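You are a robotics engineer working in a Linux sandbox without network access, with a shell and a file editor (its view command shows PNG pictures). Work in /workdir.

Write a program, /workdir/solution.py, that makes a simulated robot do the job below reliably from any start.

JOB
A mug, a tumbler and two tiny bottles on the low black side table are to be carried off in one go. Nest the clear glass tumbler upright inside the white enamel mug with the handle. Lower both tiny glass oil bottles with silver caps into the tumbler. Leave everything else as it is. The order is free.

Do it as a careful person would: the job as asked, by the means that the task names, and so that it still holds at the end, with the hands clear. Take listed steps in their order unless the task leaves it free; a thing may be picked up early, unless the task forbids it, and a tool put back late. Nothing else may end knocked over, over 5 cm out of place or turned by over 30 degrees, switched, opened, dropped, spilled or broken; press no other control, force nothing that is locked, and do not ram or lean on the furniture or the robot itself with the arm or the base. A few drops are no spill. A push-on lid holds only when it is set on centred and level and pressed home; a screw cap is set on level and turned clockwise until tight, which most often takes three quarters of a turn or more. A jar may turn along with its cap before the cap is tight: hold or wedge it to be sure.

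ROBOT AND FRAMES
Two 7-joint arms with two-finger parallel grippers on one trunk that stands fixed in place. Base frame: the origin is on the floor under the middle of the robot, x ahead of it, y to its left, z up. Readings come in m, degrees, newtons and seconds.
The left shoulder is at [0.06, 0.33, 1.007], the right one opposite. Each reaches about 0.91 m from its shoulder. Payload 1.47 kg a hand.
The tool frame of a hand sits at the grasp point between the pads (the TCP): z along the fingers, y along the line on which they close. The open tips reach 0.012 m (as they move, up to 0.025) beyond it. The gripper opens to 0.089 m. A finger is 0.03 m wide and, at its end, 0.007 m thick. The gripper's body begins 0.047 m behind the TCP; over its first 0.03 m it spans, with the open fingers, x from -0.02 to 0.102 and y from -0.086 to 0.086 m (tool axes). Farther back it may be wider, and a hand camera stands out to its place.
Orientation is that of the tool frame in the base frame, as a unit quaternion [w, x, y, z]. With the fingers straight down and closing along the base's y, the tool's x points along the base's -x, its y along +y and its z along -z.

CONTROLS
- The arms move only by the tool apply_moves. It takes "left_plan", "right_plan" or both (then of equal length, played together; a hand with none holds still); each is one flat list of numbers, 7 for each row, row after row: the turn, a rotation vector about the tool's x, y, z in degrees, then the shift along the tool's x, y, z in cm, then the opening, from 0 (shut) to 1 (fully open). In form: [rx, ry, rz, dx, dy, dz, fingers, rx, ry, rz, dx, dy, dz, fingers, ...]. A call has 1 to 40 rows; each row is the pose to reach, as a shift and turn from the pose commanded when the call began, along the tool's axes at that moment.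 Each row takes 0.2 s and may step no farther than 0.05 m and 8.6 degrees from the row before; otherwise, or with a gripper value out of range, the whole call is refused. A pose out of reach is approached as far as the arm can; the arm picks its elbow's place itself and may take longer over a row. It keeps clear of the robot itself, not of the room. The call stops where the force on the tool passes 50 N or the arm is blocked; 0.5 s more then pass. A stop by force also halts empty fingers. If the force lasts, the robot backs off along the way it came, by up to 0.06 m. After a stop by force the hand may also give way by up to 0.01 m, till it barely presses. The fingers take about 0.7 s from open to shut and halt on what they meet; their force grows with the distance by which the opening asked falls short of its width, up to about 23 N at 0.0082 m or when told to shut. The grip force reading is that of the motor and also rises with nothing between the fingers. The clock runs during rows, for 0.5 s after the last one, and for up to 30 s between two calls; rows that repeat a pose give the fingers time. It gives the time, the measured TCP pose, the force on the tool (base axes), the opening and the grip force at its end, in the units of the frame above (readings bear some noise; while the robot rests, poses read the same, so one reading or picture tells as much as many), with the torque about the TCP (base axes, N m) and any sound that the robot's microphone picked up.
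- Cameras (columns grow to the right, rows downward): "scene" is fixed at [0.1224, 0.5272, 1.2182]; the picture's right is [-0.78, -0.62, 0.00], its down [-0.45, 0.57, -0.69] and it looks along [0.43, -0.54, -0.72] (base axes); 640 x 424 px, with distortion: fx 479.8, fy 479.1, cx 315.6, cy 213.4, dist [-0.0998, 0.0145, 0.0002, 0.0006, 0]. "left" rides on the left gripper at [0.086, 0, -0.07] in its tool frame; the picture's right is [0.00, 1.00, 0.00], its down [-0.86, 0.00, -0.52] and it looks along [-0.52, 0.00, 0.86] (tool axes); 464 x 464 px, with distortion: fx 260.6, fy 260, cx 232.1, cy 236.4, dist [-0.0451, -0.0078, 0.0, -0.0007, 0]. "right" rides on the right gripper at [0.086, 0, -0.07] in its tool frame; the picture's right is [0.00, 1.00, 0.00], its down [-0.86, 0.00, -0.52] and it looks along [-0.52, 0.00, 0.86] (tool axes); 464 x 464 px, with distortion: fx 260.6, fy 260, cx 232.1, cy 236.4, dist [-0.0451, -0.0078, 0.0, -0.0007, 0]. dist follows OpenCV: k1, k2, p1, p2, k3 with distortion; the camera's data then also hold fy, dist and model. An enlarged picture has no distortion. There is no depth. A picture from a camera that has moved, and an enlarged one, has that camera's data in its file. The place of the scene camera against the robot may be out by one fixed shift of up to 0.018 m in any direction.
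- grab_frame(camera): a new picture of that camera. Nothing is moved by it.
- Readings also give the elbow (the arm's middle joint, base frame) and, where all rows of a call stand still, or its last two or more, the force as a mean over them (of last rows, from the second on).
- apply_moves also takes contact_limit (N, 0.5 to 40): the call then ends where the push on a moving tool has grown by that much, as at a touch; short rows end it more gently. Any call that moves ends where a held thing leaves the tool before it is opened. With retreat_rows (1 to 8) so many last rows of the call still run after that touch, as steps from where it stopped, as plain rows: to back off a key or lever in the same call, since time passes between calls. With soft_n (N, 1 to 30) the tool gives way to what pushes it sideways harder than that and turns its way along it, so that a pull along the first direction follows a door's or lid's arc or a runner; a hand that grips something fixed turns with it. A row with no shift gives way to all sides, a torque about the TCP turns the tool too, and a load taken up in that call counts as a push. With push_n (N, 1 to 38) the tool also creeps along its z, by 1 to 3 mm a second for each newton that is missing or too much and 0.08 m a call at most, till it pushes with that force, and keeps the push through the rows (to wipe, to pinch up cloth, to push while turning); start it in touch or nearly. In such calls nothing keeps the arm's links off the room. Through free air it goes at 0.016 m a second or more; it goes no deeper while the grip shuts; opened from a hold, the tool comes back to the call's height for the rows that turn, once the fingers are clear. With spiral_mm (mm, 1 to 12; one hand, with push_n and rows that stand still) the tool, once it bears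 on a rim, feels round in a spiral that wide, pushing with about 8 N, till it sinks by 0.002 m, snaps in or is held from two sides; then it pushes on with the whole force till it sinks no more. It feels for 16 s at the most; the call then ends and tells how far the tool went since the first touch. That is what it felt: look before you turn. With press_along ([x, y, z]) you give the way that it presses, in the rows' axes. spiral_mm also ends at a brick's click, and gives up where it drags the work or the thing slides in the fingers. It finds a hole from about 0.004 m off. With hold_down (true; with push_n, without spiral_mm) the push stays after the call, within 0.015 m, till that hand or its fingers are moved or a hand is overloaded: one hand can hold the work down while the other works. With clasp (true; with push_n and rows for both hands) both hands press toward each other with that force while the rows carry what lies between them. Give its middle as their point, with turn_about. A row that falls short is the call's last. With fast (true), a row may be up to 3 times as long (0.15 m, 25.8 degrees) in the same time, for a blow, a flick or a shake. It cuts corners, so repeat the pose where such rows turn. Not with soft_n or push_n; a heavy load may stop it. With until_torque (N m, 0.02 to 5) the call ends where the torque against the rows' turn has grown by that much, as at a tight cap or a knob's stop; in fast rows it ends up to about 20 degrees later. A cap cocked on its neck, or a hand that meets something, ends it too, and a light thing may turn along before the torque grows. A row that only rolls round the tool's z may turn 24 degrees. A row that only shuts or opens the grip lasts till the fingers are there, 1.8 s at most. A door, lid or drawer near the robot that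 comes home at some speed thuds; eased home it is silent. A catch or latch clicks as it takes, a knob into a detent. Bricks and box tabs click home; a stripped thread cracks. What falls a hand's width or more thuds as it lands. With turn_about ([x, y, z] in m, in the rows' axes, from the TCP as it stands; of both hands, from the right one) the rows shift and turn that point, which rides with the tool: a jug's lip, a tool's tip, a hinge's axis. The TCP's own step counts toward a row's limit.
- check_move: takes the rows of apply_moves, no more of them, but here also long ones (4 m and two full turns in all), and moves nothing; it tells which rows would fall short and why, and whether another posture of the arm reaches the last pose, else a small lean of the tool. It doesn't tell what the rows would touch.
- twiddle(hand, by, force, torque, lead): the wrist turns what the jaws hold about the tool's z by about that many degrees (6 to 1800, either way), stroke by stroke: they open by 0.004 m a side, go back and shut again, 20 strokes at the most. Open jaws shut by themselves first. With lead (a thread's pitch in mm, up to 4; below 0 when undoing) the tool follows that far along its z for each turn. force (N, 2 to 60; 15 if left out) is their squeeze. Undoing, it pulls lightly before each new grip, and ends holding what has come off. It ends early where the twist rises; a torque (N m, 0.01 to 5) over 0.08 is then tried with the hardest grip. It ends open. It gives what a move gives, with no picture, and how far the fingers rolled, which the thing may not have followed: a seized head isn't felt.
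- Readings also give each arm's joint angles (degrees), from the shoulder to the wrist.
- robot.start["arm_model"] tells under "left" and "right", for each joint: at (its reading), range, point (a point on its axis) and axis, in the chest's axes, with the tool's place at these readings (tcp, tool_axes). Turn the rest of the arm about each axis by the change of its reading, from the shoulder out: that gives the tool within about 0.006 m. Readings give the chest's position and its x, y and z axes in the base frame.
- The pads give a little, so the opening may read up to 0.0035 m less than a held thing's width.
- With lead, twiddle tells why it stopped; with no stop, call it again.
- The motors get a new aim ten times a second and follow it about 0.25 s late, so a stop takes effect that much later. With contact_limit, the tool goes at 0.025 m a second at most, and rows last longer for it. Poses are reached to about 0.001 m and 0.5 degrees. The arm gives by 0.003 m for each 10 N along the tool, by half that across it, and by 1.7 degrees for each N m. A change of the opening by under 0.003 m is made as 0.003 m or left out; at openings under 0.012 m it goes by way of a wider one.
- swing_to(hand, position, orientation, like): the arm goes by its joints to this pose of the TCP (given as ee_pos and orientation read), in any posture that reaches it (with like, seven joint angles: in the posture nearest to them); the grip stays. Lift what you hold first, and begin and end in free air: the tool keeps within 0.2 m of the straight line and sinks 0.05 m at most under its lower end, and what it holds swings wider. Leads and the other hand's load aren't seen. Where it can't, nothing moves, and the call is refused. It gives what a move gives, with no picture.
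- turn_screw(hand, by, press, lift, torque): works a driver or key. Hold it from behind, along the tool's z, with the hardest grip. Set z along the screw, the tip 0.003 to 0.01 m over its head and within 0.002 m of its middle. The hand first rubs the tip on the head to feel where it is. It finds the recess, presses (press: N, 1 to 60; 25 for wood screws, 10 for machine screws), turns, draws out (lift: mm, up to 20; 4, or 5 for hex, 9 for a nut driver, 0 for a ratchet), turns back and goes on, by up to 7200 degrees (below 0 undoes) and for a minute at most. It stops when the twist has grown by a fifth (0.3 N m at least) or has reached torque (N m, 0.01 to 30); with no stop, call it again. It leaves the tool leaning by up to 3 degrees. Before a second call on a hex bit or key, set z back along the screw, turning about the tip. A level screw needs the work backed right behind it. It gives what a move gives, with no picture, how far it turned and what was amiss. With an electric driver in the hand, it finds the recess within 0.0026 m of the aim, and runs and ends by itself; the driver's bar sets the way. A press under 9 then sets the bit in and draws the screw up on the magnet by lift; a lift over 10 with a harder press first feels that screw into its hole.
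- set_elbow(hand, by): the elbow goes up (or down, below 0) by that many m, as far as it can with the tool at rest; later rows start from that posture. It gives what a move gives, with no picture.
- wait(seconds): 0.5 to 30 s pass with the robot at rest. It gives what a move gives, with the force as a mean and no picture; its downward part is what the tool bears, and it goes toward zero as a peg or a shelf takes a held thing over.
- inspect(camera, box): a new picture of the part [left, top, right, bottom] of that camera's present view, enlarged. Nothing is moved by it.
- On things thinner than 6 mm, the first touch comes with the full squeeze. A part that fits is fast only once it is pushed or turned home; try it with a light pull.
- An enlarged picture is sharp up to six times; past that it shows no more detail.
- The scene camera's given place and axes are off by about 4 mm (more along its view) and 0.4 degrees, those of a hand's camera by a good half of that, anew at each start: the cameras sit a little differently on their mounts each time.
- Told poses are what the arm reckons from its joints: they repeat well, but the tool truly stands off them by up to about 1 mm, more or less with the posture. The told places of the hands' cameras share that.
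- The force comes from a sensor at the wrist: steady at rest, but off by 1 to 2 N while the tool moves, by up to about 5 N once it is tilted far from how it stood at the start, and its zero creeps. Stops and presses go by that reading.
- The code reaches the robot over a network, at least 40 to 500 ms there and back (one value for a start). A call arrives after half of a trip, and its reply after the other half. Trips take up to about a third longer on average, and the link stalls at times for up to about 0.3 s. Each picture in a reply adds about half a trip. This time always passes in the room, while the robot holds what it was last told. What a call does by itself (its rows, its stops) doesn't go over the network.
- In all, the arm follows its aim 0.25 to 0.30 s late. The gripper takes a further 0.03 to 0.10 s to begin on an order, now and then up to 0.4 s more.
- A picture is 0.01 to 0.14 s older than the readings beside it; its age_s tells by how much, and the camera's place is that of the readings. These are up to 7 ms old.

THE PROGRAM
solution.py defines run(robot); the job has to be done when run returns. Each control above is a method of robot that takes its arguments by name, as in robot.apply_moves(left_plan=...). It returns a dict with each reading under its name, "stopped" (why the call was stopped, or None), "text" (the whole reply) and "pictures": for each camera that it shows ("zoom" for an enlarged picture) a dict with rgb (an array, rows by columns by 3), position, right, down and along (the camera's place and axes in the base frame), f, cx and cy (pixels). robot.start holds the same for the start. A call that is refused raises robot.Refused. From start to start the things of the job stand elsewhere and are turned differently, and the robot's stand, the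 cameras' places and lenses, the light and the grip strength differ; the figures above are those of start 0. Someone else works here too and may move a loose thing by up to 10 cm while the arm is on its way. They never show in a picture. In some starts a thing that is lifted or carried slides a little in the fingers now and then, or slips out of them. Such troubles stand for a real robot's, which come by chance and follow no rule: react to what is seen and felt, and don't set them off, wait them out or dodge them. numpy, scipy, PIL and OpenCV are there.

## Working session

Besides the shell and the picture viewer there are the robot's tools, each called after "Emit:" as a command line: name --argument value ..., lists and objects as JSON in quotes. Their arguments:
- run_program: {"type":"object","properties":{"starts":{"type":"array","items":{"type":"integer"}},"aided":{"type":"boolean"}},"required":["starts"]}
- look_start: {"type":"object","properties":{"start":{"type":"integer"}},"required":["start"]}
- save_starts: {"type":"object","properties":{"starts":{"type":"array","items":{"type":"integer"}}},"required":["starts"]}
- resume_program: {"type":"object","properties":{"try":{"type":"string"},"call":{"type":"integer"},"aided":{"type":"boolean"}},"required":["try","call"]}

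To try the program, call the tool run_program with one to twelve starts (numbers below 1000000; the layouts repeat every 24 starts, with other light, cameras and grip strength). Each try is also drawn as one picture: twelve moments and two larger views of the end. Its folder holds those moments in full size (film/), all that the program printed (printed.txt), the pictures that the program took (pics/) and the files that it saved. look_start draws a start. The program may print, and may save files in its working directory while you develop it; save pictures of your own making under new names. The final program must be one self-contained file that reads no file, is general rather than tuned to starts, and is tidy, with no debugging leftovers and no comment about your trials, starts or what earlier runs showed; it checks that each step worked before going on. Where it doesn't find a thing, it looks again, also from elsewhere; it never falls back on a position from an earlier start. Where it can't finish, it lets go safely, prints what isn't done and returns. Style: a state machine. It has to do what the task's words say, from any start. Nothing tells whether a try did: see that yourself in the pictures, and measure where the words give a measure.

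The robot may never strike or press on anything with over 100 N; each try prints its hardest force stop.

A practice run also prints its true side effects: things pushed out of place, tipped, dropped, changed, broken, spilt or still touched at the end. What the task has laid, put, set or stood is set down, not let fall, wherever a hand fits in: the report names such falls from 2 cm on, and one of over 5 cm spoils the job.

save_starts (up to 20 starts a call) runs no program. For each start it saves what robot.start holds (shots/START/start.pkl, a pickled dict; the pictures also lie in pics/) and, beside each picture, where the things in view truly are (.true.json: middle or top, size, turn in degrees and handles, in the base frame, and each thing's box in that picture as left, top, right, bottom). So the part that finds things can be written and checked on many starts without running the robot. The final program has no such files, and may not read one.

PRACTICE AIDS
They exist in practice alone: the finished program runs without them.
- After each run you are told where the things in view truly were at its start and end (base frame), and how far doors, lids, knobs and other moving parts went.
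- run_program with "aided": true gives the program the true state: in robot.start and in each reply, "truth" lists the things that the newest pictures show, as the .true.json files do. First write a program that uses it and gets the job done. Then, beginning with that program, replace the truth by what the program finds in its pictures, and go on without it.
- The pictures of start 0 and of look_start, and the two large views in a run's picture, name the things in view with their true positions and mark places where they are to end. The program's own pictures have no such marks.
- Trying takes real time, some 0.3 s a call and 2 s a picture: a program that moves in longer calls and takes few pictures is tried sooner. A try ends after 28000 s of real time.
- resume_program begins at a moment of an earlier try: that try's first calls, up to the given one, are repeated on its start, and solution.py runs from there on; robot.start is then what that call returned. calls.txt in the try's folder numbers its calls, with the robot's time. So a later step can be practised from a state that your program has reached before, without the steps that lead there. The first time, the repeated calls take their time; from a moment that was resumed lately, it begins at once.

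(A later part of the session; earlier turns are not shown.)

Emit:
run_program --starts '[120,121,128,134,137,138,135,127,129,140,132,126]' --aided true

```text
start 120: the program ran to its end; ended at 331 s after 231 calls; force stops 0; side effects: none; picture: runs/018_start120/film.png
truly, at the start (base frame, m): tumbler middle [0.535, 0.117, 0.496], turned 36.0 degrees; enamel mug middle [0.456, 0.294, 0.49], turned 135.0 degrees; small oil bottle middle [0.682, -0.117, 0.461], turned -135.0 degrees; small oil bottle middle [0.665, -0.078, 0.47], turned -135.0 degrees; mixer channel one mute key middle [0.74, -0.212, 0.793], slid to -0.0 (shut 0.0, open 0.002); mixer channel one fader middle [0.711, -0.24, 0.786], slid to 0.045 (shut 0.0, open 0.06); mixer channel one pan knob middle [0.759, -0.193, 0.81], turned to -0.0 degrees (shut -135.0, open 135.0); mixer channel one bass knob middle [0.782, -0.17, 0.82], turned to -0.0 degrees (shut -135.0, open 135.0); mixer channel one mid knob middle [0.805, -0.146, 0.83], turned to -0.0 degrees (shut -135.0, open 135.0); wire head massager middle [0.726, -0.04, 0.585], turned -135.0 degrees; mixer channel one treble knob middle [0.829, -0.123, 0.841], turned to -0.0 degrees (shut -135.0, open 135.0); mixer channel one cue knob middle [0.852, -0.1, 0.851], turned to -135.0 degrees (shut -135.0, open 135.0); mixer channel one gain knob middle [0.875, -0.077, 0.861], turned to -0.0 degrees (shut -135.0, open 135.0); hand cream tube middle [0.543, -0.018, 0.553], turned -75.0 degrees; oil bottle cap middle [0.665, -0.078, 0.495], turned -135.0 degrees; oil bottle cap middle [0.682, -0.117, 0.475], turned -135.0 degrees
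truly, at the end (base frame, m): tumbler middle [0.467, 0.283, 0.518], turned 37.0 degrees; enamel mug middle [0.456, 0.292, 0.49], turned 140.0 degrees; small oil bottle middle [0.48, 0.295, 0.495], turned -67.0 degrees; small oil bottle middle [0.455, 0.269, 0.504], turned -101.0 degrees; floor lamp middle [0.276, 0.474, 0.904], turned -45.0 degrees; oil bottle cap middle [0.455, 0.269, 0.529], turned -101.0 degrees
truly, parts that move: mixer channel one mute key slides from 0 (shut) to 2 (open) mm: -0 at the start, -0 to -0 on the way, -0 at the end; mixer channel one fader slides from 0 (shut) to 60 (open) mm: 45 at the start, 45 to 45 on the way, 45 at the end; mixer channel one pan knob turns from -135 (shut) to 135 (open) degrees: -0 at the start, -0 to -0 on the way, -0 at the end; mixer channel one bass knob turns from -135 (shut) to 135 (open) degrees: -0 at the start, -0 to -0 on the way, -0 at the end; mixer channel one mid knob turns from -135 (shut) to 135 (open) degrees: -0 at the start, -0 to -0 on the way, -0 at the end; mixer channel one treble knob turns from -135 (shut) to 135 (open) degrees: -0 at the start, -0 to -0 on the way, -0 at the end; mixer channel one cue knob turns from -135 (shut) to 135 (open) degrees: -135 at the start, -135 to -135 on the way, -135 at the end; mixer channel one gain knob turns from -135 (shut) to 135 (open) degrees: -0 at the start, -0 to -0 on the way, -0 at the end
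choose: no hand can take the tumbler to where it belongs
The tumbler is nested in the mug and both bottles are in the tumbler.

start 121: the program ran to its end; ended at 323 s after 203 calls; force stops 0; side effects: none; picture: runs/018_start121/film.png
truly, at the start (base frame, m): tumbler middle [0.397, 0.197, 0.496], turned 56.0 degrees; enamel mug middle [0.421, 0.47, 0.49], turned 135.0 degrees; small oil bottle middle [0.647, 0.06, 0.461], turned -135.0 degrees; small oil bottle middle [0.629, 0.099, 0.47], turned -135.0 degrees; mixer channel one fader middle [0.676, -0.064, 0.786], slid to 0.045 (shut 0.0, open 0.06); mixer channel one mute key middle [0.705, -0.035, 0.793], slid to -0.0 (shut 0.0, open 0.002); mixer channel one pan knob middle [0.723, -0.016, 0.81], turned to -0.0 degrees (shut -135.0, open 135.0); mixer channel two fader middle [0.695, -0.083, 0.786], slid to 0.045 (shut 0.0, open 0.06); mixer channel one bass knob middle [0.747, 0.007, 0.82], turned to -0.0 degrees (shut -135.0, open 135.0); mixer channel two mute key middle [0.724, -0.054, 0.793], slid to -0.0 (shut 0.0, open 0.002); mixer channel two pan knob middle [0.743, -0.036, 0.81], turned to -0.0 degrees (shut -135.0, open 135.0); mixer channel one mid knob middle [0.77, 0.03, 0.83], turned to -0.0 degrees (shut -135.0, open 135.0); mixer channel three fader middle [0.684, -0.133, 0.773], slid to -0.0 (shut 0.0, open 0.06); mixer channel three bass knob middle [0.785, -0.032, 0.82], turned to -0.0 degrees (shut -135.0, open 135.0); mixer channel four fader middle [0.704, -0.152, 0.773], slid to -0.0 (shut 0.0, open 0.06); wire head massager middle [0.691, 0.137, 0.585], turned -135.0 degrees
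truly, at the end (base frame, m): tumbler middle [0.432, 0.461, 0.518], turned 56.0 degrees; enamel mug middle [0.421, 0.472, 0.49], turned 133.0 degrees; small oil bottle middle [0.448, 0.466, 0.495], turned -152.0 degrees; small oil bottle middle [0.415, 0.458, 0.504], turned -31.0 degrees; floor lamp middle [0.24, 0.651, 0.904], turned -45.0 degrees; oil bottle cap middle [0.415, 0.458, 0.529], turned -31.0 degrees
truly, parts that move: mixer channel one fader slides from 0 (shut) to 60 (open) mm: 45 at the start, 45 to 45 on the way, 45 at the end; mixer channel one mute key slides from 0 (shut) to 2 (open) mm: -0 at the start, -0 to -0 on the way, -0 at the end; mixer channel one pan knob turns from -135 (shut) to 135 (open) degrees: -0 at the start, -0 to -0 on the way, -0 at the end; mixer channel two fader slides from 0 (shut) to 60 (open) mm: 45 at the start, 45 to 45 on the way, 45 at the end; mixer channel one bass knob turns from -135 (shut) to 135 (open) degrees: -0 at the start, -0 to -0 on the way, -0 at the end; mixer channel two mute key slides from 0 (shut) to 2 (open) mm: -0 at the start, -0 to -0 on the way, -0 at the end; mixer channel two pan knob turns from -135 (shut) to 135 (open) degrees: -0 at the start, -0 to -0 on the way, -0 at the end; mixer channel one mid knob turns from -135 (shut) to 135 (open) degrees: -0 at the start, -0 to -0 on the way, -0 at the end
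The tumbler is nested in the mug and both bottles are in the tumbler.

start 128: the program ran to its end; ended at 445 s after 307 calls; force stops 0; side effects: none; picture: runs/018_start128/film.png
truly, at the start (base frame, m): tumbler middle [0.53, 0.212, 0.496], turned -31.0 degrees; enamel mug middle [0.491, 0.4, 0.49], turned 135.0 degrees; small oil bottle middle [0.718, -0.011, 0.461], turned -135.0 degrees; small oil bottle middle [0.7, 0.028, 0.47], turned -135.0 degrees; mixer channel one fader middle [0.747, -0.134, 0.786], slid to 0.045 (shut 0.0, open 0.06); mixer channel one mute key middle [0.775, -0.106, 0.793], slid to -0.0 (shut 0.0, open 0.002); mixer channel two fader middle [0.766, -0.154, 0.786], slid to 0.045 (shut 0.0, open 0.06); mixer channel one pan knob middle [0.794, -0.087, 0.81], turned to -0.0 degrees (shut -135.0, open 135.0); mixer channel two mute key middle [0.795, -0.125, 0.793], slid to -0.0 (shut 0.0, open 0.002); mixer channel three fader middle [0.755, -0.204, 0.773], slid to -0.0 (shut 0.0, open 0.06); mixer channel one bass knob middle [0.817, -0.064, 0.82], turned to -0.0 degrees (shut -135.0, open 135.0); mixer channel two pan knob middle [0.813, -0.106, 0.81], turned to -0.0 degrees (shut -135.0, open 135.0); mixer channel three mute key middle [0.814, -0.145, 0.793], slid to -0.0 (shut 0.0, open 0.002); mixer channel two bass knob middle [0.837, -0.083, 0.82], turned to -0.0 degrees (shut -135.0, open 135.0); mixer channel one mid knob middle [0.841, -0.04, 0.83], turned to -0.0 degrees (shut -135.0, open 135.0); mixer channel four fader middle [0.775, -0.223, 0.773], slid to -0.0 (shut 0.0, open 0.06)
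truly, at the end (base frame, m): tumbler middle [0.5, 0.389, 0.518], turned -16.0 degrees; enamel mug middle [0.489, 0.399, 0.49], turned 138.0 degrees; small oil bottle middle [0.515, 0.381, 0.495], turned -73.0 degrees; small oil bottle middle [0.484, 0.397, 0.504], turned -60.0 degrees; floor lamp middle [0.311, 0.58, 0.904], turned -45.0 degrees; oil bottle cap middle [0.484, 0.397, 0.529], turned -60.0 degrees
truly, parts that move: mixer channel one fader slides from 0 (shut) to 60 (open) mm: 45 at the start, 45 to 45 on the way, 45 at the end; mixer channel one mute key slides from 0 (shut) to 2 (open) mm: -0 at the start, -0 to -0 on the way, -0 at the end; mixer channel two fader slides from 0 (shut) to 60 (open) mm: 45 at the start, 45 to 45 on the way, 45 at the end; mixer channel one pan knob turns from -135 (shut) to 135 (open) degrees: -0 at the start, -0 to -0 on the way, -0 at the end; mixer channel two mute key slides from 0 (shut) to 2 (open) mm: -0 at the start, -0 to -0 on the way, -0 at the end; mixer channel three fader slides from 0 (shut) to 60 (open) mm: -0 at the start, -0 to -0 on the way, -0 at the end; mixer channel one bass knob turns from -135 (shut) to 135 (open) degrees: -0 at the start, -0 to -0 on the way, -0 at the end; mixer channel two pan knob turns from -135 (shut) to 135 (open) degrees: -0 at the start, -0 to -0 on the way, -0 at the end
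The tumbler is nested in the mug and both bottles are in the tumbler.

start 134: the program ran to its end; ended at 495 s after 298 calls; force stops 0; side effects: none; picture: runs/018_start134/film.png
truly, at the start (base frame, m): tumbler middle [0.566, 0.018, 0.496], turned 164.0 degrees; enamel mug middle [0.527, 0.223, 0.49], turned 135.0 degrees; small oil bottle middle [0.753, -0.187, 0.461], turned -135.0 degrees; small oil bottle middle [0.735, -0.148, 0.47], turned -135.0 degrees; mixer channel one fader middle [0.782, -0.311, 0.786], slid to 0.045 (shut 0.0, open 0.06); mixer channel two fader middle [0.801, -0.331, 0.786], slid to 0.045 (shut 0.0, open 0.06); mixer channel three fader middle [0.791, -0.38, 0.773], slid to -0.0 (shut 0.0, open 0.06); mixer channel one pan knob middle [0.829, -0.264, 0.81], turned to -0.0 degrees (shut -135.0, open 135.0); mixer channel two pan knob middle [0.849, -0.283, 0.81], turned to -0.0 degrees (shut -135.0, open 135.0); mixer channel four fader middle [0.81, -0.4, 0.773], slid to -0.0 (shut 0.0, open 0.06); mixer channel one bass knob middle [0.853, -0.24, 0.82], turned to -0.0 degrees (shut -135.0, open 135.0); mixer channel three pan knob middle [0.868, -0.303, 0.81], turned to -0.0 degrees (shut -135.0, open 135.0); mixer channel two bass knob middle [0.872, -0.26, 0.82], turned to -0.0 degrees (shut -135.0, open 135.0); mixer channel five fader middle [0.829, -0.419, 0.773], slid to -0.0 (shut 0.0, open 0.06); mixer channel one mid knob middle [0.876, -0.217, 0.83], turned to -0.0 degrees (shut -135.0, open 135.0); mixer channel three bass knob middle [0.892, -0.279, 0.82], turned to -0.0 degrees (shut -135.0, open 135.0)
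truly, at the end (base frame, m): tumbler middle [0.539, 0.212, 0.518], turned 165.0 degrees; enamel mug middle [0.528, 0.222, 0.49], turned 139.0 degrees; small oil bottle middle [0.556, 0.212, 0.495], turned -35.0 degrees; small oil bottle middle [0.521, 0.212, 0.504], turned -45.0 degrees; floor lamp middle [0.346, 0.403, 0.904], turned -45.0 degrees
truly, parts that move: mixer channel one fader slides from 0 (shut) to 60 (open) mm: 45 at the start, 45 to 45 on the way, 45 at the end; mixer channel two fader slides from 0 (shut) to 60 (open) mm: 45 at the start, 45 to 45 on the way, 45 at the end; mixer channel three fader slides from 0 (shut) to 60 (open) mm: -0 at the start, -0 to -0 on the way, -0 at the end; mixer channel one pan knob turns from -135 (shut) to 135 (open) degrees: -0 at the start, -0 to -0 on the way, -0 at the end; mixer channel two pan knob turns from -135 (shut) to 135 (open) degrees: -0 at the start, -0 to -0 on the way, -0 at the end; mixer channel four fader slides from 0 (shut) to 60 (open) mm: -0 at the start, -0 to -0 on the way, -0 at the end; mixer channel one bass knob turns from -135 (shut) to 135 (open) degrees: -0 at the start, -0 to -0 on the way, -0 at the end; mixer channel three pan knob turns from -135 (shut) to 135 (open) degrees: -0 at the start, -0 to -0 on the way, -0 at the end
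The tumbler is nested in the mug and both bottles are in the tumbler.

start 137: the program ran to its end; ended at 328 s after 218 calls; force stops 0; side effects: none; picture: runs/018_start137/film.png
truly, at the start (base frame, m): tumbler middle [0.428, 0.3, 0.496], turned -32.0 degrees; enamel mug middle [0.385, 0.506, 0.49], turned 135.0 degrees; small oil bottle middle [0.612, 0.096, 0.461], turned -135.0 degrees; small oil bottle middle [0.594, 0.134, 0.47], turned -135.0 degrees; mixer channel one fader middle [0.641, -0.028, 0.786], slid to 0.045 (shut 0.0, open 0.06); mixer channel one mute key middle [0.669, 0.001, 0.793], slid to -0.0 (shut 0.0, open 0.002); floor lamp middle [0.205, 0.686, 0.904], turned -45.0 degrees; mixer channel one pan knob middle [0.688, 0.019, 0.81], turned to -0.0 degrees (shut -135.0, open 135.0); mixer channel two fader middle [0.66, -0.048, 0.786], slid to 0.045 (shut 0.0, open 0.06); mixer channel two mute key middle [0.689, -0.019, 0.793], slid to -0.0 (shut 0.0, open 0.002); mixer channel one bass knob middle [0.711, 0.042, 0.82], turned to -0.0 degrees (shut -135.0, open 135.0); mixer channel two pan knob middle [0.707, 0.0, 0.81], turned to -0.0 degrees (shut -135.0, open 135.0); mixer channel three fader middle [0.649, -0.098, 0.773], slid to -0.0 (shut 0.0, open 0.06); mixer channel three mute key middle [0.708, -0.038, 0.793], slid to -0.0 (shut 0.0, open 0.002); mixer channel one mid knob middle [0.734, 0.066, 0.83], turned to -0.0 degrees (shut -135.0, open 135.0); mixer channel two bass knob middle [0.731, 0.023, 0.82], turned to -0.0 degrees (shut -135.0, open 135.0)
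truly, at the end (base frame, m): tumbler middle [0.394, 0.494, 0.518], turned -19.0 degrees; enamel mug middle [0.384, 0.505, 0.49], turned 135.0 degrees; small oil bottle middle [0.399, 0.478, 0.495], turned -117.0 degrees; small oil bottle middle [0.39, 0.511, 0.504], turned -105.0 degrees; floor lamp middle [0.205, 0.686, 0.904], turned -45.0 degrees; phone handset middle [0.622, 0.39, 0.586], turned -47.0 degrees; hand cream tube middle [0.472, 0.194, 0.553], turned -75.0 degrees
truly, parts that move: mixer channel one fader slides from 0 (shut) to 60 (open) mm: 45 at the start, 45 to 45 on the way, 45 at the end; mixer channel one mute key slides from 0 (shut) to 2 (open) mm: -0 at the start, -0 to -0 on the way, -0 at the end; mixer channel one pan knob turns from -135 (shut) to 135 (open) degrees: -0 at the start, -0 to -0 on the way, -0 at the end; mixer channel two fader slides from 0 (shut) to 60 (open) mm: 45 at the start, 45 to 45 on the way, 45 at the end; mixer channel two mute key slides from 0 (shut) to 2 (open) mm: -0 at the start, -0 to -0 on the way, -0 at the end; mixer channel one bass knob turns from -135 (shut) to 135 (open) degrees: -0 at the start, -0 to -0 on the way, -0 at the end; mixer channel two pan knob turns from -135 (shut) to 135 (open) degrees: -0 at the start, -0 to -0 on the way, -0 at the end; mixer channel three fader slides from 0 (shut) to 60 (open) mm: -0 at the start, -0 to -0 on the way, -0 at the end
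The tumbler is nested in the mug and both bottles are in the tumbler.

start 138: the program ran to its end; ended at 466 s after 286 calls; force stops 0; side effects: none; picture: runs/018_start138/film.png
truly, at the start (base frame, m): tumbler middle [0.323, 0.11, 0.496], turned 44.0 degrees; enamel mug middle [0.385, 0.364, 0.49], turned 135.0 degrees; small oil bottle middle [0.612, -0.046, 0.461], turned -135.0 degrees; small oil bottle middle [0.594, -0.007, 0.47], turned -135.0 degrees; mixer channel one fader middle [0.641, -0.17, 0.786], slid to 0.045 (shut 0.0, open 0.06); mixer channel one mute key middle [0.669, -0.141, 0.793], slid to -0.0 (shut 0.0, open 0.002); mixer channel two fader middle [0.66, -0.189, 0.786], slid to 0.045 (shut 0.0, open 0.06); wire head massager middle [0.655, 0.031, 0.585], turned -135.0 degrees; hand cream tube middle [0.472, 0.052, 0.553], turned -75.0 degrees; oil bottle cap middle [0.594, -0.007, 0.495], turned -135.0 degrees; memory stick middle [0.334, 0.234, 0.454], turned -25.0 degrees; cable marker middle [0.318, 0.213, 0.452], turned -115.0 degrees; oil bottle cap middle [0.612, -0.046, 0.475], turned -135.0 degrees; floor lamp middle [0.205, 0.545, 0.904], turned -45.0 degrees; phone handset middle [0.622, 0.249, 0.586], turned -47.0 degrees; hand cream cap middle [0.472, 0.052, 0.462], turned -75.0 degrees
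truly, at the end (base frame, m): tumbler middle [0.398, 0.352, 0.518], turned 108.0 degrees; enamel mug middle [0.388, 0.363, 0.49], turned 134.0 degrees; small oil bottle middle [0.413, 0.343, 0.495], turned -18.0 degrees; small oil bottle middle [0.383, 0.361, 0.504], turned -61.0 degrees; floor lamp middle [0.205, 0.545, 0.904], turned -45.0 degrees; wall calendar middle [0.663, 0.446, 1.22], its own corners [[0.466, 0.645, 0.777], [0.862, 0.249, 0.777], [0.861, 0.248, 1.662], [0.465, 0.643, 1.662]], 3% lying open; oil bottle cap middle [0.383, 0.361, 0.529], turned -61.0 degrees; oil bottle cap middle [0.413, 0.343, 0.509], turned -18.0 degrees; phone handset middle [0.623, 0.249, 0.586], turned -47.0 degrees
truly, parts that move: mixer channel one fader slides from 0 (shut) to 60 (open) mm: 45 at the start, 45 to 45 on the way, 45 at the end; mixer channel one mute key slides from 0 (shut) to 2 (open) mm: -0 at the start, -0 to -0 on the way, -0 at the end; mixer channel two fader slides from 0 (shut) to 60 (open) mm: 45 at the start, 45 to 45 on the way, 45 at the end; desk phone three key slides from 0 (shut) to 2 (open) mm: -0 at the start, -0 to -0 on the way, -0 at the end; desk phone six key slides from 0 (shut) to 2 (open) mm: -0 at the start, -0 to -0 on the way, -0 at the end; desk phone nine key slides from 0 (shut) to 2 (open) mm: -0 at the start, -0 to -0 on the way, -0 at the end; desk phone hold key slides from 0 (shut) to 2 (open) mm: -0 at the start, -0 to -0 on the way, -0 at the end; mixer channel one pan knob turns from -135 (shut) to 135 (open) degrees: -0 at the start, -0 to -0 on the way, -0 at the end
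approach: the tumbler is not where it was
The tumbler is nested in the mug and both bottles are in the tumbler.

start 135: the program ran to its end; ended at 772 s after 489 calls; force stops 0; side effects: none; picture: runs/018_start135/film.png
truly, at the start (base frame, m): tumbler middle [0.262, 0.181, 0.496], turned -139.0 degrees; enamel mug middle [0.35, 0.4, 0.49], turned 135.0 degrees; small oil bottle middle [0.576, -0.011, 0.461], turned -135.0 degrees; small oil bottle middle [0.559, 0.028, 0.47], turned -135.0 degrees; wire head massager middle [0.62, 0.066, 0.585], turned -135.0 degrees; mixer channel one mute key middle [0.634, -0.106, 0.793], slid to -0.0 (shut 0.0, open 0.002); mixer channel one fader middle [0.605, -0.134, 0.786], slid to 0.045 (shut 0.0, open 0.06); mixer channel one pan knob middle [0.653, -0.087, 0.81], turned to -0.0 degrees (shut -135.0, open 135.0); mixer channel one bass knob middle [0.676, -0.064, 0.82], turned to -0.0 degrees (shut -135.0, open 135.0); hand cream tube middle [0.437, 0.088, 0.553], turned -75.0 degrees; mixer channel two mute key middle [0.653, -0.125, 0.793], slid to -0.0 (shut 0.0, open 0.002); mixer channel two fader middle [0.625, -0.154, 0.786], slid to 0.045 (shut 0.0, open 0.06); mixer channel one mid knob middle [0.699, -0.04, 0.83], turned to -0.0 degrees (shut -135.0, open 135.0); floor lamp middle [0.17, 0.58, 0.904], turned -45.0 degrees; mixer channel two pan knob middle [0.672, -0.106, 0.81], turned to -0.0 degrees (shut -135.0, open 135.0); mixer channel two bass knob middle [0.695, -0.083, 0.82], turned to -0.0 degrees (shut -135.0, open 135.0)
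truly, at the end (base frame, m): tumbler middle [0.36, 0.388, 0.517], turned -119.0 degrees; enamel mug middle [0.349, 0.398, 0.49], turned 139.0 degrees; small oil bottle middle [0.466, 0.003, 0.462], turned -137.0 degrees; small oil bottle middle [0.362, 0.406, 0.503], turned -122.0 degrees; floor lamp middle [0.17, 0.58, 0.904], turned -45.0 degrees; wall calendar middle [0.628, 0.481, 1.22], its own corners [[0.431, 0.68, 0.777], [0.827, 0.284, 0.777], [0.826, 0.283, 1.662], [0.43, 0.679, 1.662]], 3% lying open; phone handset middle [0.587, 0.284, 0.586], turned -47.0 degrees; oil bottle cap middle [0.362, 0.406, 0.528], turned -122.0 degrees
truly, parts that move: mixer channel one mute key slides from 0 (shut) to 2 (open) mm: -0 at the start, -0 to -0 on the way, -0 at the end; mixer channel one fader slides from 0 (shut) to 60 (open) mm: 45 at the start, 45 to 45 on the way, 45 at the end; mixer channel one pan knob turns from -135 (shut) to 135 (open) degrees: -0 at the start, -0 to -0 on the way, -0 at the end; mixer channel one bass knob turns from -135 (shut) to 135 (open) degrees: -0 at the start, -0 to -0 on the way, -0 at the end; mixer channel two mute key slides from 0 (shut) to 2 (open) mm: -0 at the start, -0 to -0 on the way, -0 at the end; mixer channel two fader slides from 0 (shut) to 60 (open) mm: 45 at the start, 45 to 45 on the way, 45 at the end; mixer channel one mid knob turns from -135 (shut) to 135 (open) degrees: -0 at the start, -0 to -0 on the way, -0 at the end; mixer channel two pan knob turns from -135 (shut) to 135 (open) degrees: -0 at the start, -0 to -0 on the way, -0 at the end
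grip: the tumbler slipped out of the fingers
grip: the tumbler slipped out of the fingers
choose: no hand can take the tumbler to where it belongs
grip: the short bottle slipped out of the fingers
survey: not seen: tumbler, tall bottle, short bottle
survey: not seen: tumbler, tall bottle, short bottle
survey: not seen: tall bottle, short bottle
survey: not seen: tumbler, tall bottle, short bottle
survey: not seen: tumbler, tall bottle, short bottle
survey: not seen: tumbler, tall bottle, short bottle
Not done: nesting the tumbler in the mug; lowering the tall bottle into the tumbler; lowering the short bottle into the tumbler

start 127: the program ran to its end; ended at 449 s after 280 calls; force stops 0; side effects: none; picture: runs/018_start127/film.png
truly, at the start (base frame, m): tumbler middle [0.499, 0.129, 0.496], turned 137.0 degrees; enamel mug middle [0.456, 0.294, 0.49], turned 135.0 degrees; small oil bottle middle [0.682, -0.117, 0.461], turned -135.0 degrees; small oil bottle middle [0.665, -0.078, 0.47], turned -135.0 degrees; floor lamp middle [0.276, 0.474, 0.904], turned -45.0 degrees; mixer channel one fader middle [0.711, -0.24, 0.786], slid to 0.045 (shut 0.0, open 0.06); phone handset middle [0.693, 0.178, 0.586], turned -47.0 degrees; bag of cashews middle [0.634, 0.314, 0.503]; hand cream tube middle [0.543, -0.018, 0.553], turned -75.0 degrees; mixer channel two fader middle [0.731, -0.26, 0.786], slid to 0.045 (shut 0.0, open 0.06); drive case lid middle [0.64, 0.314, 0.485], turned to -0.0 degrees (shut 0.0, open 110.0); mixer channel one pan knob middle [0.759, -0.193, 0.81], turned to -0.0 degrees (shut -135.0, open 135.0); mixer channel three fader middle [0.72, -0.31, 0.773], slid to -0.0 (shut 0.0, open 0.06); wall calendar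 middle [0.734, 0.375, 1.22], its own corners [[0.537, 0.574, 0.777], [0.933, 0.178, 0.777], [0.932, 0.177, 1.662], [0.536, 0.573, 1.662]], 3% lying open; mixer channel one bass knob middle [0.782, -0.17, 0.82], turned to -0.0 degrees (shut -135.0, open 135.0); mixer channel two pan knob middle [0.778, -0.212, 0.81], turned to -0.0 degrees (shut -135.0, open 135.0)
truly, at the end (base frame, m): tumbler middle [0.467, 0.284, 0.518], turned 160.0 degrees; enamel mug middle [0.457, 0.294, 0.49], turned 134.0 degrees; small oil bottle middle [0.484, 0.282, 0.495], turned -13.0 degrees; small oil bottle middle [0.451, 0.282, 0.504], turned -32.0 degrees; floor lamp middle [0.276, 0.474, 0.904], turned -45.0 degrees; oil bottle cap middle [0.451, 0.281, 0.529], turned -32.0 degrees
truly, parts that move: mixer channel one fader slides from 0 (shut) to 60 (open) mm: 45 at the start, 45 to 45 on the way, 45 at the end; mixer channel two fader slides from 0 (shut) to 60 (open) mm: 45 at the start, 45 to 45 on the way, 45 at the end; drive case lid turns from 0 (shut) to 110 (open) degrees: -0 at the start, -0 to -0 on the way, -0 at the end; mixer channel one pan knob turns from -135 (shut) to 135 (open) degrees: -0 at the start, -0 to -0 on the way, -0 at the end; mixer channel three fader slides from 0 (shut) to 60 (open) mm: -0 at the start, -0 to -0 on the way, -0 at the end; mixer channel one bass knob turns from -135 (shut) to 135 (open) degrees: -0 at the start, -0 to -0 on the way, -0 at the end; mixer channel two pan knob turns from -135 (shut) to 135 (open) degrees: -0 at the start, -0 to -0 on the way, -0 at the end; mixer channel four fader slides from 0 (shut) to 60 (open) mm: -0 at the start, -0 to -0 on the way, -0 at the end
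approach: the tumbler is not where it was
grip: the tumbler slipped out of the fingers
The tumbler is nested in the mug and both bottles are in the tumbler.

start 129: the program ran to its end; ended at 458 s after 325 calls; force stops 0; side effects: none; picture: runs/018_start129/film.png
truly, at the start (base frame, m): tumbler middle [0.622, -0.015, 0.496], turned 139.0 degrees; enamel mug middle [0.491, 0.4, 0.49], turned 135.0 degrees; small oil bottle middle [0.718, -0.01, 0.461], turned -135.0 degrees; small oil bottle middle [0.7, 0.028, 0.47], turned -135.0 degrees; phone handset middle [0.729, 0.284, 0.586], turned -47.0 degrees; desk phone messages key middle [0.798, 0.249, 0.584], slid to -0.0 (shut 0.0, open 0.002); wire head massager middle [0.762, 0.066, 0.585], turned -135.0 degrees; desk phone one key middle [0.777, 0.23, 0.553], slid to -0.0 (shut 0.0, open 0.002); hand cream tube middle [0.578, 0.088, 0.553], turned -75.0 degrees; desk phone speaker key middle [0.818, 0.228, 0.584], slid to -0.0 (shut 0.0, open 0.002); desk phone four key middle [0.767, 0.221, 0.537], slid to -0.0 (shut 0.0, open 0.002); desk phone two key middle [0.794, 0.213, 0.553], slid to -0.0 (shut 0.0, open 0.002); desk phone seven key middle [0.757, 0.211, 0.522], slid to -0.0 (shut 0.0, open 0.002); desk phone five key middle [0.784, 0.203, 0.537], slid to -0.0 (shut 0.0, open 0.002); desk phone hold key middle [0.839, 0.206, 0.584], slid to -0.0 (shut 0.0, open 0.002); desk phone middle [0.792, 0.244, 0.556], turned -47.0 degrees
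truly, at the end (base frame, m): tumbler middle [0.5, 0.389, 0.517], turned -119.0 degrees; enamel mug middle [0.489, 0.399, 0.49], turned 138.0 degrees; small oil bottle middle [0.5, 0.372, 0.494], turned -103.0 degrees; small oil bottle middle [0.502, 0.407, 0.503], turned -134.0 degrees; floor lamp middle [0.311, 0.58, 0.904], turned -45.0 degrees; oil bottle cap middle [0.502, 0.407, 0.528], turned -134.0 degrees
truly, parts that move: desk phone messages key slides from 0 (shut) to 2 (open) mm: -0 at the start, -0 to -0 on the way, -0 at the end; desk phone one key slides from 0 (shut) to 2 (open) mm: -0 at the start, -0 to -0 on the way, -0 at the end; desk phone speaker key slides from 0 (shut) to 2 (open) mm: -0 at the start, -0 to -0 on the way, -0 at the end; desk phone four key slides from 0 (shut) to 2 (open) mm: -0 at the start, -0 to -0 on the way, -0 at the end; desk phone two key slides from 0 (shut) to 2 (open) mm: -0 at the start, -0 to -0 on the way, -0 at the end; desk phone seven key slides from 0 (shut) to 2 (open) mm: -0 at the start, -0 to -0 on the way, -0 at the end; desk phone five key slides from 0 (shut) to 2 (open) mm: -0 at the start, -0 to -0 on the way, -0 at the end; desk phone hold key slides from 0 (shut) to 2 (open) mm: -0 at the start, -0 to -0 on the way, -0 at the end
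approach: the tumbler is not where it was
The tumbler is nested in the mug and both bottles are in the tumbler.

start 140: the program ran to its end; ended at 513 s after 281 calls; force stops 0; side effects: none; picture: runs/018_start140/film.png
truly, at the start (base frame, m): tumbler middle [0.325, 0.134, 0.496], turned -115.0 degrees; enamel mug middle [0.35, 0.4, 0.49], turned 135.0 degrees; small oil bottle middle [0.576, -0.01, 0.461], turned -135.0 degrees; small oil bottle middle [0.559, 0.028, 0.47], turned -135.0 degrees; mixer channel one fader middle [0.605, -0.134, 0.786], slid to 0.045 (shut 0.0, open 0.06); mixer channel one mute key middle [0.634, -0.106, 0.793], slid to -0.0 (shut 0.0, open 0.002); mixer channel two fader middle [0.625, -0.154, 0.786], slid to 0.045 (shut 0.0, open 0.06); mixer channel one pan knob middle [0.653, -0.087, 0.81], turned to -0.0 degrees (shut -135.0, open 135.0); mixer channel three fader middle [0.614, -0.204, 0.773], slid to -0.0 (shut 0.0, open 0.06); mixer channel two mute key middle [0.653, -0.125, 0.793], slid to -0.0 (shut 0.0, open 0.002); mixer channel two pan knob middle [0.672, -0.106, 0.81], turned to -0.0 degrees (shut -135.0, open 135.0); mixer channel one bass knob middle [0.676, -0.064, 0.82], turned to -0.0 degrees (shut -135.0, open 135.0); mixer channel three mute key middle [0.673, -0.144, 0.793], slid to -0.0 (shut 0.0, open 0.002); mixer channel four fader middle [0.633, -0.223, 0.773], slid to -0.0 (shut 0.0, open 0.06); mixer channel two bass knob middle [0.695, -0.083, 0.82], turned to -0.0 degrees (shut -135.0, open 135.0); mixer channel three pan knob middle [0.691, -0.126, 0.81], turned to -0.0 degrees (shut -135.0, open 135.0)
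truly, at the end (base frame, m): tumbler middle [0.361, 0.389, 0.518], turned -122.0 degrees; enamel mug middle [0.35, 0.4, 0.49], turned 136.0 degrees; small oil bottle middle [0.361, 0.373, 0.495], turned -47.0 degrees; small oil bottle middle [0.361, 0.406, 0.504], turned -134.0 degrees; floor lamp middle [0.17, 0.58, 0.904], turned -45.0 degrees; wall calendar middle [0.628, 0.481, 1.22], its own corners [[0.431, 0.68, 0.777], [0.827, 0.284, 0.777], [0.826, 0.283, 1.662], [0.43, 0.679, 1.662]], 3% lying open; phone handset middle [0.587, 0.284, 0.586], turned -47.0 degrees; oil bottle cap middle [0.361, 0.406, 0.529], turned -134.0 degrees; mixer channel three fader middle [0.614, -0.204, 0.773], slid to -0.0 (shut 0.0, open 0.06); mixer channel four fader middle [0.633, -0.223, 0.773], slid to -0.0 (shut 0.0, open 0.06); mixer channel five fader middle [0.653, -0.242, 0.773], slid to -0.0 (shut 0.0, open 0.06); oil bottle cap middle [0.361, 0.373, 0.509], turned -47.0 degrees; mixer channel six fader middle [0.672, -0.262, 0.773], slid to -0.0 (shut 0.0, open 0.06)
truly, parts that move: mixer channel one fader slides from 0 (shut) to 60 (open) mm: 45 at the start, 45 to 45 on the way, 45 at the end; mixer channel one mute key slides from 0 (shut) to 2 (open) mm: -0 at the start, -0 to -0 on the way, -0 at the end; mixer channel two fader slides from 0 (shut) to 60 (open) mm: 45 at the start, 45 to 45 on the way, 45 at the end; mixer channel one pan knob turns from -135 (shut) to 135 (open) degrees: -0 at the start, -0 to -0 on the way, -0 at the end; mixer channel three fader slides from 0 (shut) to 60 (open) mm: -0 at the start, -0 to -0 on the way, -0 at the end; mixer channel two mute key slides from 0 (shut) to 2 (open) mm: -0 at the start, -0 to -0 on the way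, -0 at the end; mixer channel two pan knob turns from -135 (shut) to 135 (open) degrees: -0 at the start, -0 to -0 on the way, -0 at the end; mixer channel one bass knob turns from -135 (shut) to 135 (open) degrees: -0 at the start, -0 to -0 on the way, -0 at the end
The tumbler is nested in the mug and both bottles are in the tumbler.

start 132: the program ran to its end; ended at 352 s after 208 calls; force stops 0; side effects: none; picture: runs/018_start132/film.png
truly, at the start (base frame, m): tumbler middle [0.495, 0.116, 0.496], turned -95.0 degrees; enamel mug middle [0.456, 0.293, 0.49], turned 135.0 degrees; small oil bottle middle [0.682, -0.117, 0.461], turned -135.0 degrees; small oil bottle middle [0.665, -0.078, 0.47], turned -135.0 degrees; mixer channel one fader middle [0.711, -0.241, 0.786], slid to 0.045 (shut 0.0, open 0.06); mixer channel one mute key middle [0.74, -0.212, 0.793], slid to -0.0 (shut 0.0, open 0.002); mixer channel one pan knob middle [0.759, -0.193, 0.81], turned to -0.0 degrees (shut -135.0, open 135.0); mixer channel two fader middle [0.731, -0.26, 0.786], slid to 0.045 (shut 0.0, open 0.06); mixer channel two mute key middle [0.759, -0.231, 0.793], slid to -0.0 (shut 0.0, open 0.002); wire head massager middle [0.726, -0.04, 0.585], turned -135.0 degrees; mixer channel one bass knob middle [0.782, -0.17, 0.82], turned to -0.0 degrees (shut -135.0, open 135.0); mixer channel two pan knob middle [0.778, -0.213, 0.81], turned to -0.0 degrees (shut -135.0, open 135.0); mixer channel three fader middle [0.72, -0.31, 0.773], slid to -0.0 (shut 0.0, open 0.06); mixer channel three mute key middle [0.779, -0.251, 0.793], slid to -0.0 (shut 0.0, open 0.002); mixer channel two bass knob middle [0.801, -0.189, 0.82], turned to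 -0.0 degrees (shut -135.0, open 135.0); mixer channel one mid knob middle [0.805, -0.147, 0.83], turned to -0.0 degrees (shut -135.0, open 135.0)
truly, at the end (base frame, m): tumbler middle [0.467, 0.283, 0.518], turned -96.0 degrees; enamel mug middle [0.456, 0.293, 0.49], turned 136.0 degrees; small oil bottle middle [0.485, 0.283, 0.495], turned -13.0 degrees; small oil bottle middle [0.451, 0.283, 0.504], turned -32.0 degrees; floor lamp middle [0.276, 0.474, 0.904], turned -45.0 degrees; oil bottle cap middle [0.451, 0.283, 0.529], turned -32.0 degrees
truly, parts that move: mixer channel one fader slides from 0 (shut) to 60 (open) mm: 45 at the start, 45 to 45 on the way, 45 at the end; mixer channel one mute key slides from 0 (shut) to 2 (open) mm: -0 at the start, -0 to -0 on the way, -0 at the end; mixer channel one pan knob turns from -135 (shut) to 135 (open) degrees: -0 at the start, -0 to -0 on the way, -0 at the end; mixer channel two fader slides from 0 (shut) to 60 (open) mm: 45 at the start, 45 to 45 on the way, 45 at the end; mixer channel two mute key slides from 0 (shut) to 2 (open) mm: -0 at the start, -0 to -0 on the way, -0 at the end; mixer channel one bass knob turns from -135 (shut) to 135 (open) degrees: -0 at the start, -0 to -0 on the way, -0 at the end; mixer channel two pan knob turns from -135 (shut) to 135 (open) degrees: -0 at the start, -0 to -0 on the way, -0 at the end; mixer channel three fader slides from 0 (shut) to 60 (open) mm: -0 at the start, -0 to -0 on the way, -0 at the end
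The tumbler is nested in the mug and both bottles are in the tumbler.

start 126: the program ran to its end; ended at 285 s after 200 calls; force stops 0; side effects: none; picture: runs/018_start126/film.png
truly, at the start (base frame, m): tumbler middle [0.323, 0.255, 0.496], turned 117.0 degrees; enamel mug middle [0.385, 0.506, 0.49], turned 135.0 degrees; small oil bottle middle [0.612, 0.095, 0.461], turned -135.0 degrees; small oil bottle middle [0.594, 0.134, 0.47], turned -135.0 degrees; mixer channel three fader middle [0.649, -0.098, 0.773], slid to -0.0 (shut 0.0, open 0.06); floor lamp middle [0.205, 0.686, 0.904], turned -45.0 degrees; mixer channel four fader middle [0.668, -0.117, 0.773], slid to -0.0 (shut 0.0, open 0.06); mixer channel five fader middle [0.688, -0.137, 0.773], slid to -0.0 (shut 0.0, open 0.06); mixer channel six fader middle [0.707, -0.156, 0.773], slid to -0.0 (shut 0.0, open 0.06); wire head massager middle [0.655, 0.172, 0.585], turned -135.0 degrees; mixer channel seven fader middle [0.727, -0.175, 0.773], slid to -0.0 (shut 0.0, open 0.06); hand cream tube middle [0.472, 0.194, 0.553], turned -75.0 degrees; memory stick middle [0.334, 0.375, 0.454], turned -25.0 degrees; cable marker middle [0.318, 0.354, 0.452], turned -115.0 degrees; oil bottle cap middle [0.594, 0.134, 0.495], turned -135.0 degrees; bag of cashews middle [0.564, 0.526, 0.503]
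truly, at the end (base frame, m): tumbler middle [0.396, 0.495, 0.518], turned 162.0 degrees; enamel mug middle [0.385, 0.505, 0.49], turned 136.0 degrees; small oil bottle middle [0.401, 0.479, 0.495], turned -117.0 degrees; small oil bottle middle [0.392, 0.511, 0.504], turned -105.0 degrees; floor lamp middle [0.205, 0.686, 0.904], turned -45.0 degrees; phone handset middle [0.623, 0.39, 0.586], turned -47.0 degrees; hand cream tube middle [0.472, 0.194, 0.553], turned -75.0 degrees
truly, parts that move: mixer channel three fader slides from 0 (shut) to 60 (open) mm: -0 at the start, -0 to -0 on the way, -0 at the end; mixer channel four fader slides from 0 (shut) to 60 (open) mm: -0 at the start, -0 to -0 on the way, -0 at the end; mixer channel five fader slides from 0 (shut) to 60 (open) mm: -0 at the start, -0 to -0 on the way, -0 at the end; mixer channel six fader slides from 0 (shut) to 60 (open) mm: -0 at the start, -0 to -0 on the way, -0 at the end; mixer channel seven fader slides from 0 (shut) to 60 (open) mm: -0 at the start, -0 to -0 on the way, -0 at the end; mixer channel one bass knob turns from -135 (shut) to 135 (open) degrees: -0 at the start, -0 to -0 on the way, -0 at the end; mixer channel one mid knob turns from -135 (shut) to 135 (open) degrees: -0 at the start, -0 to -0 on the way, -0 at the end; mixer channel one fader slides from 0 (shut) to 60 (open) mm: 45 at the start, 45 to 45 on the way, 45 at the end
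The tumbler is nested in the mug and both bottles are in the tumbler.
```

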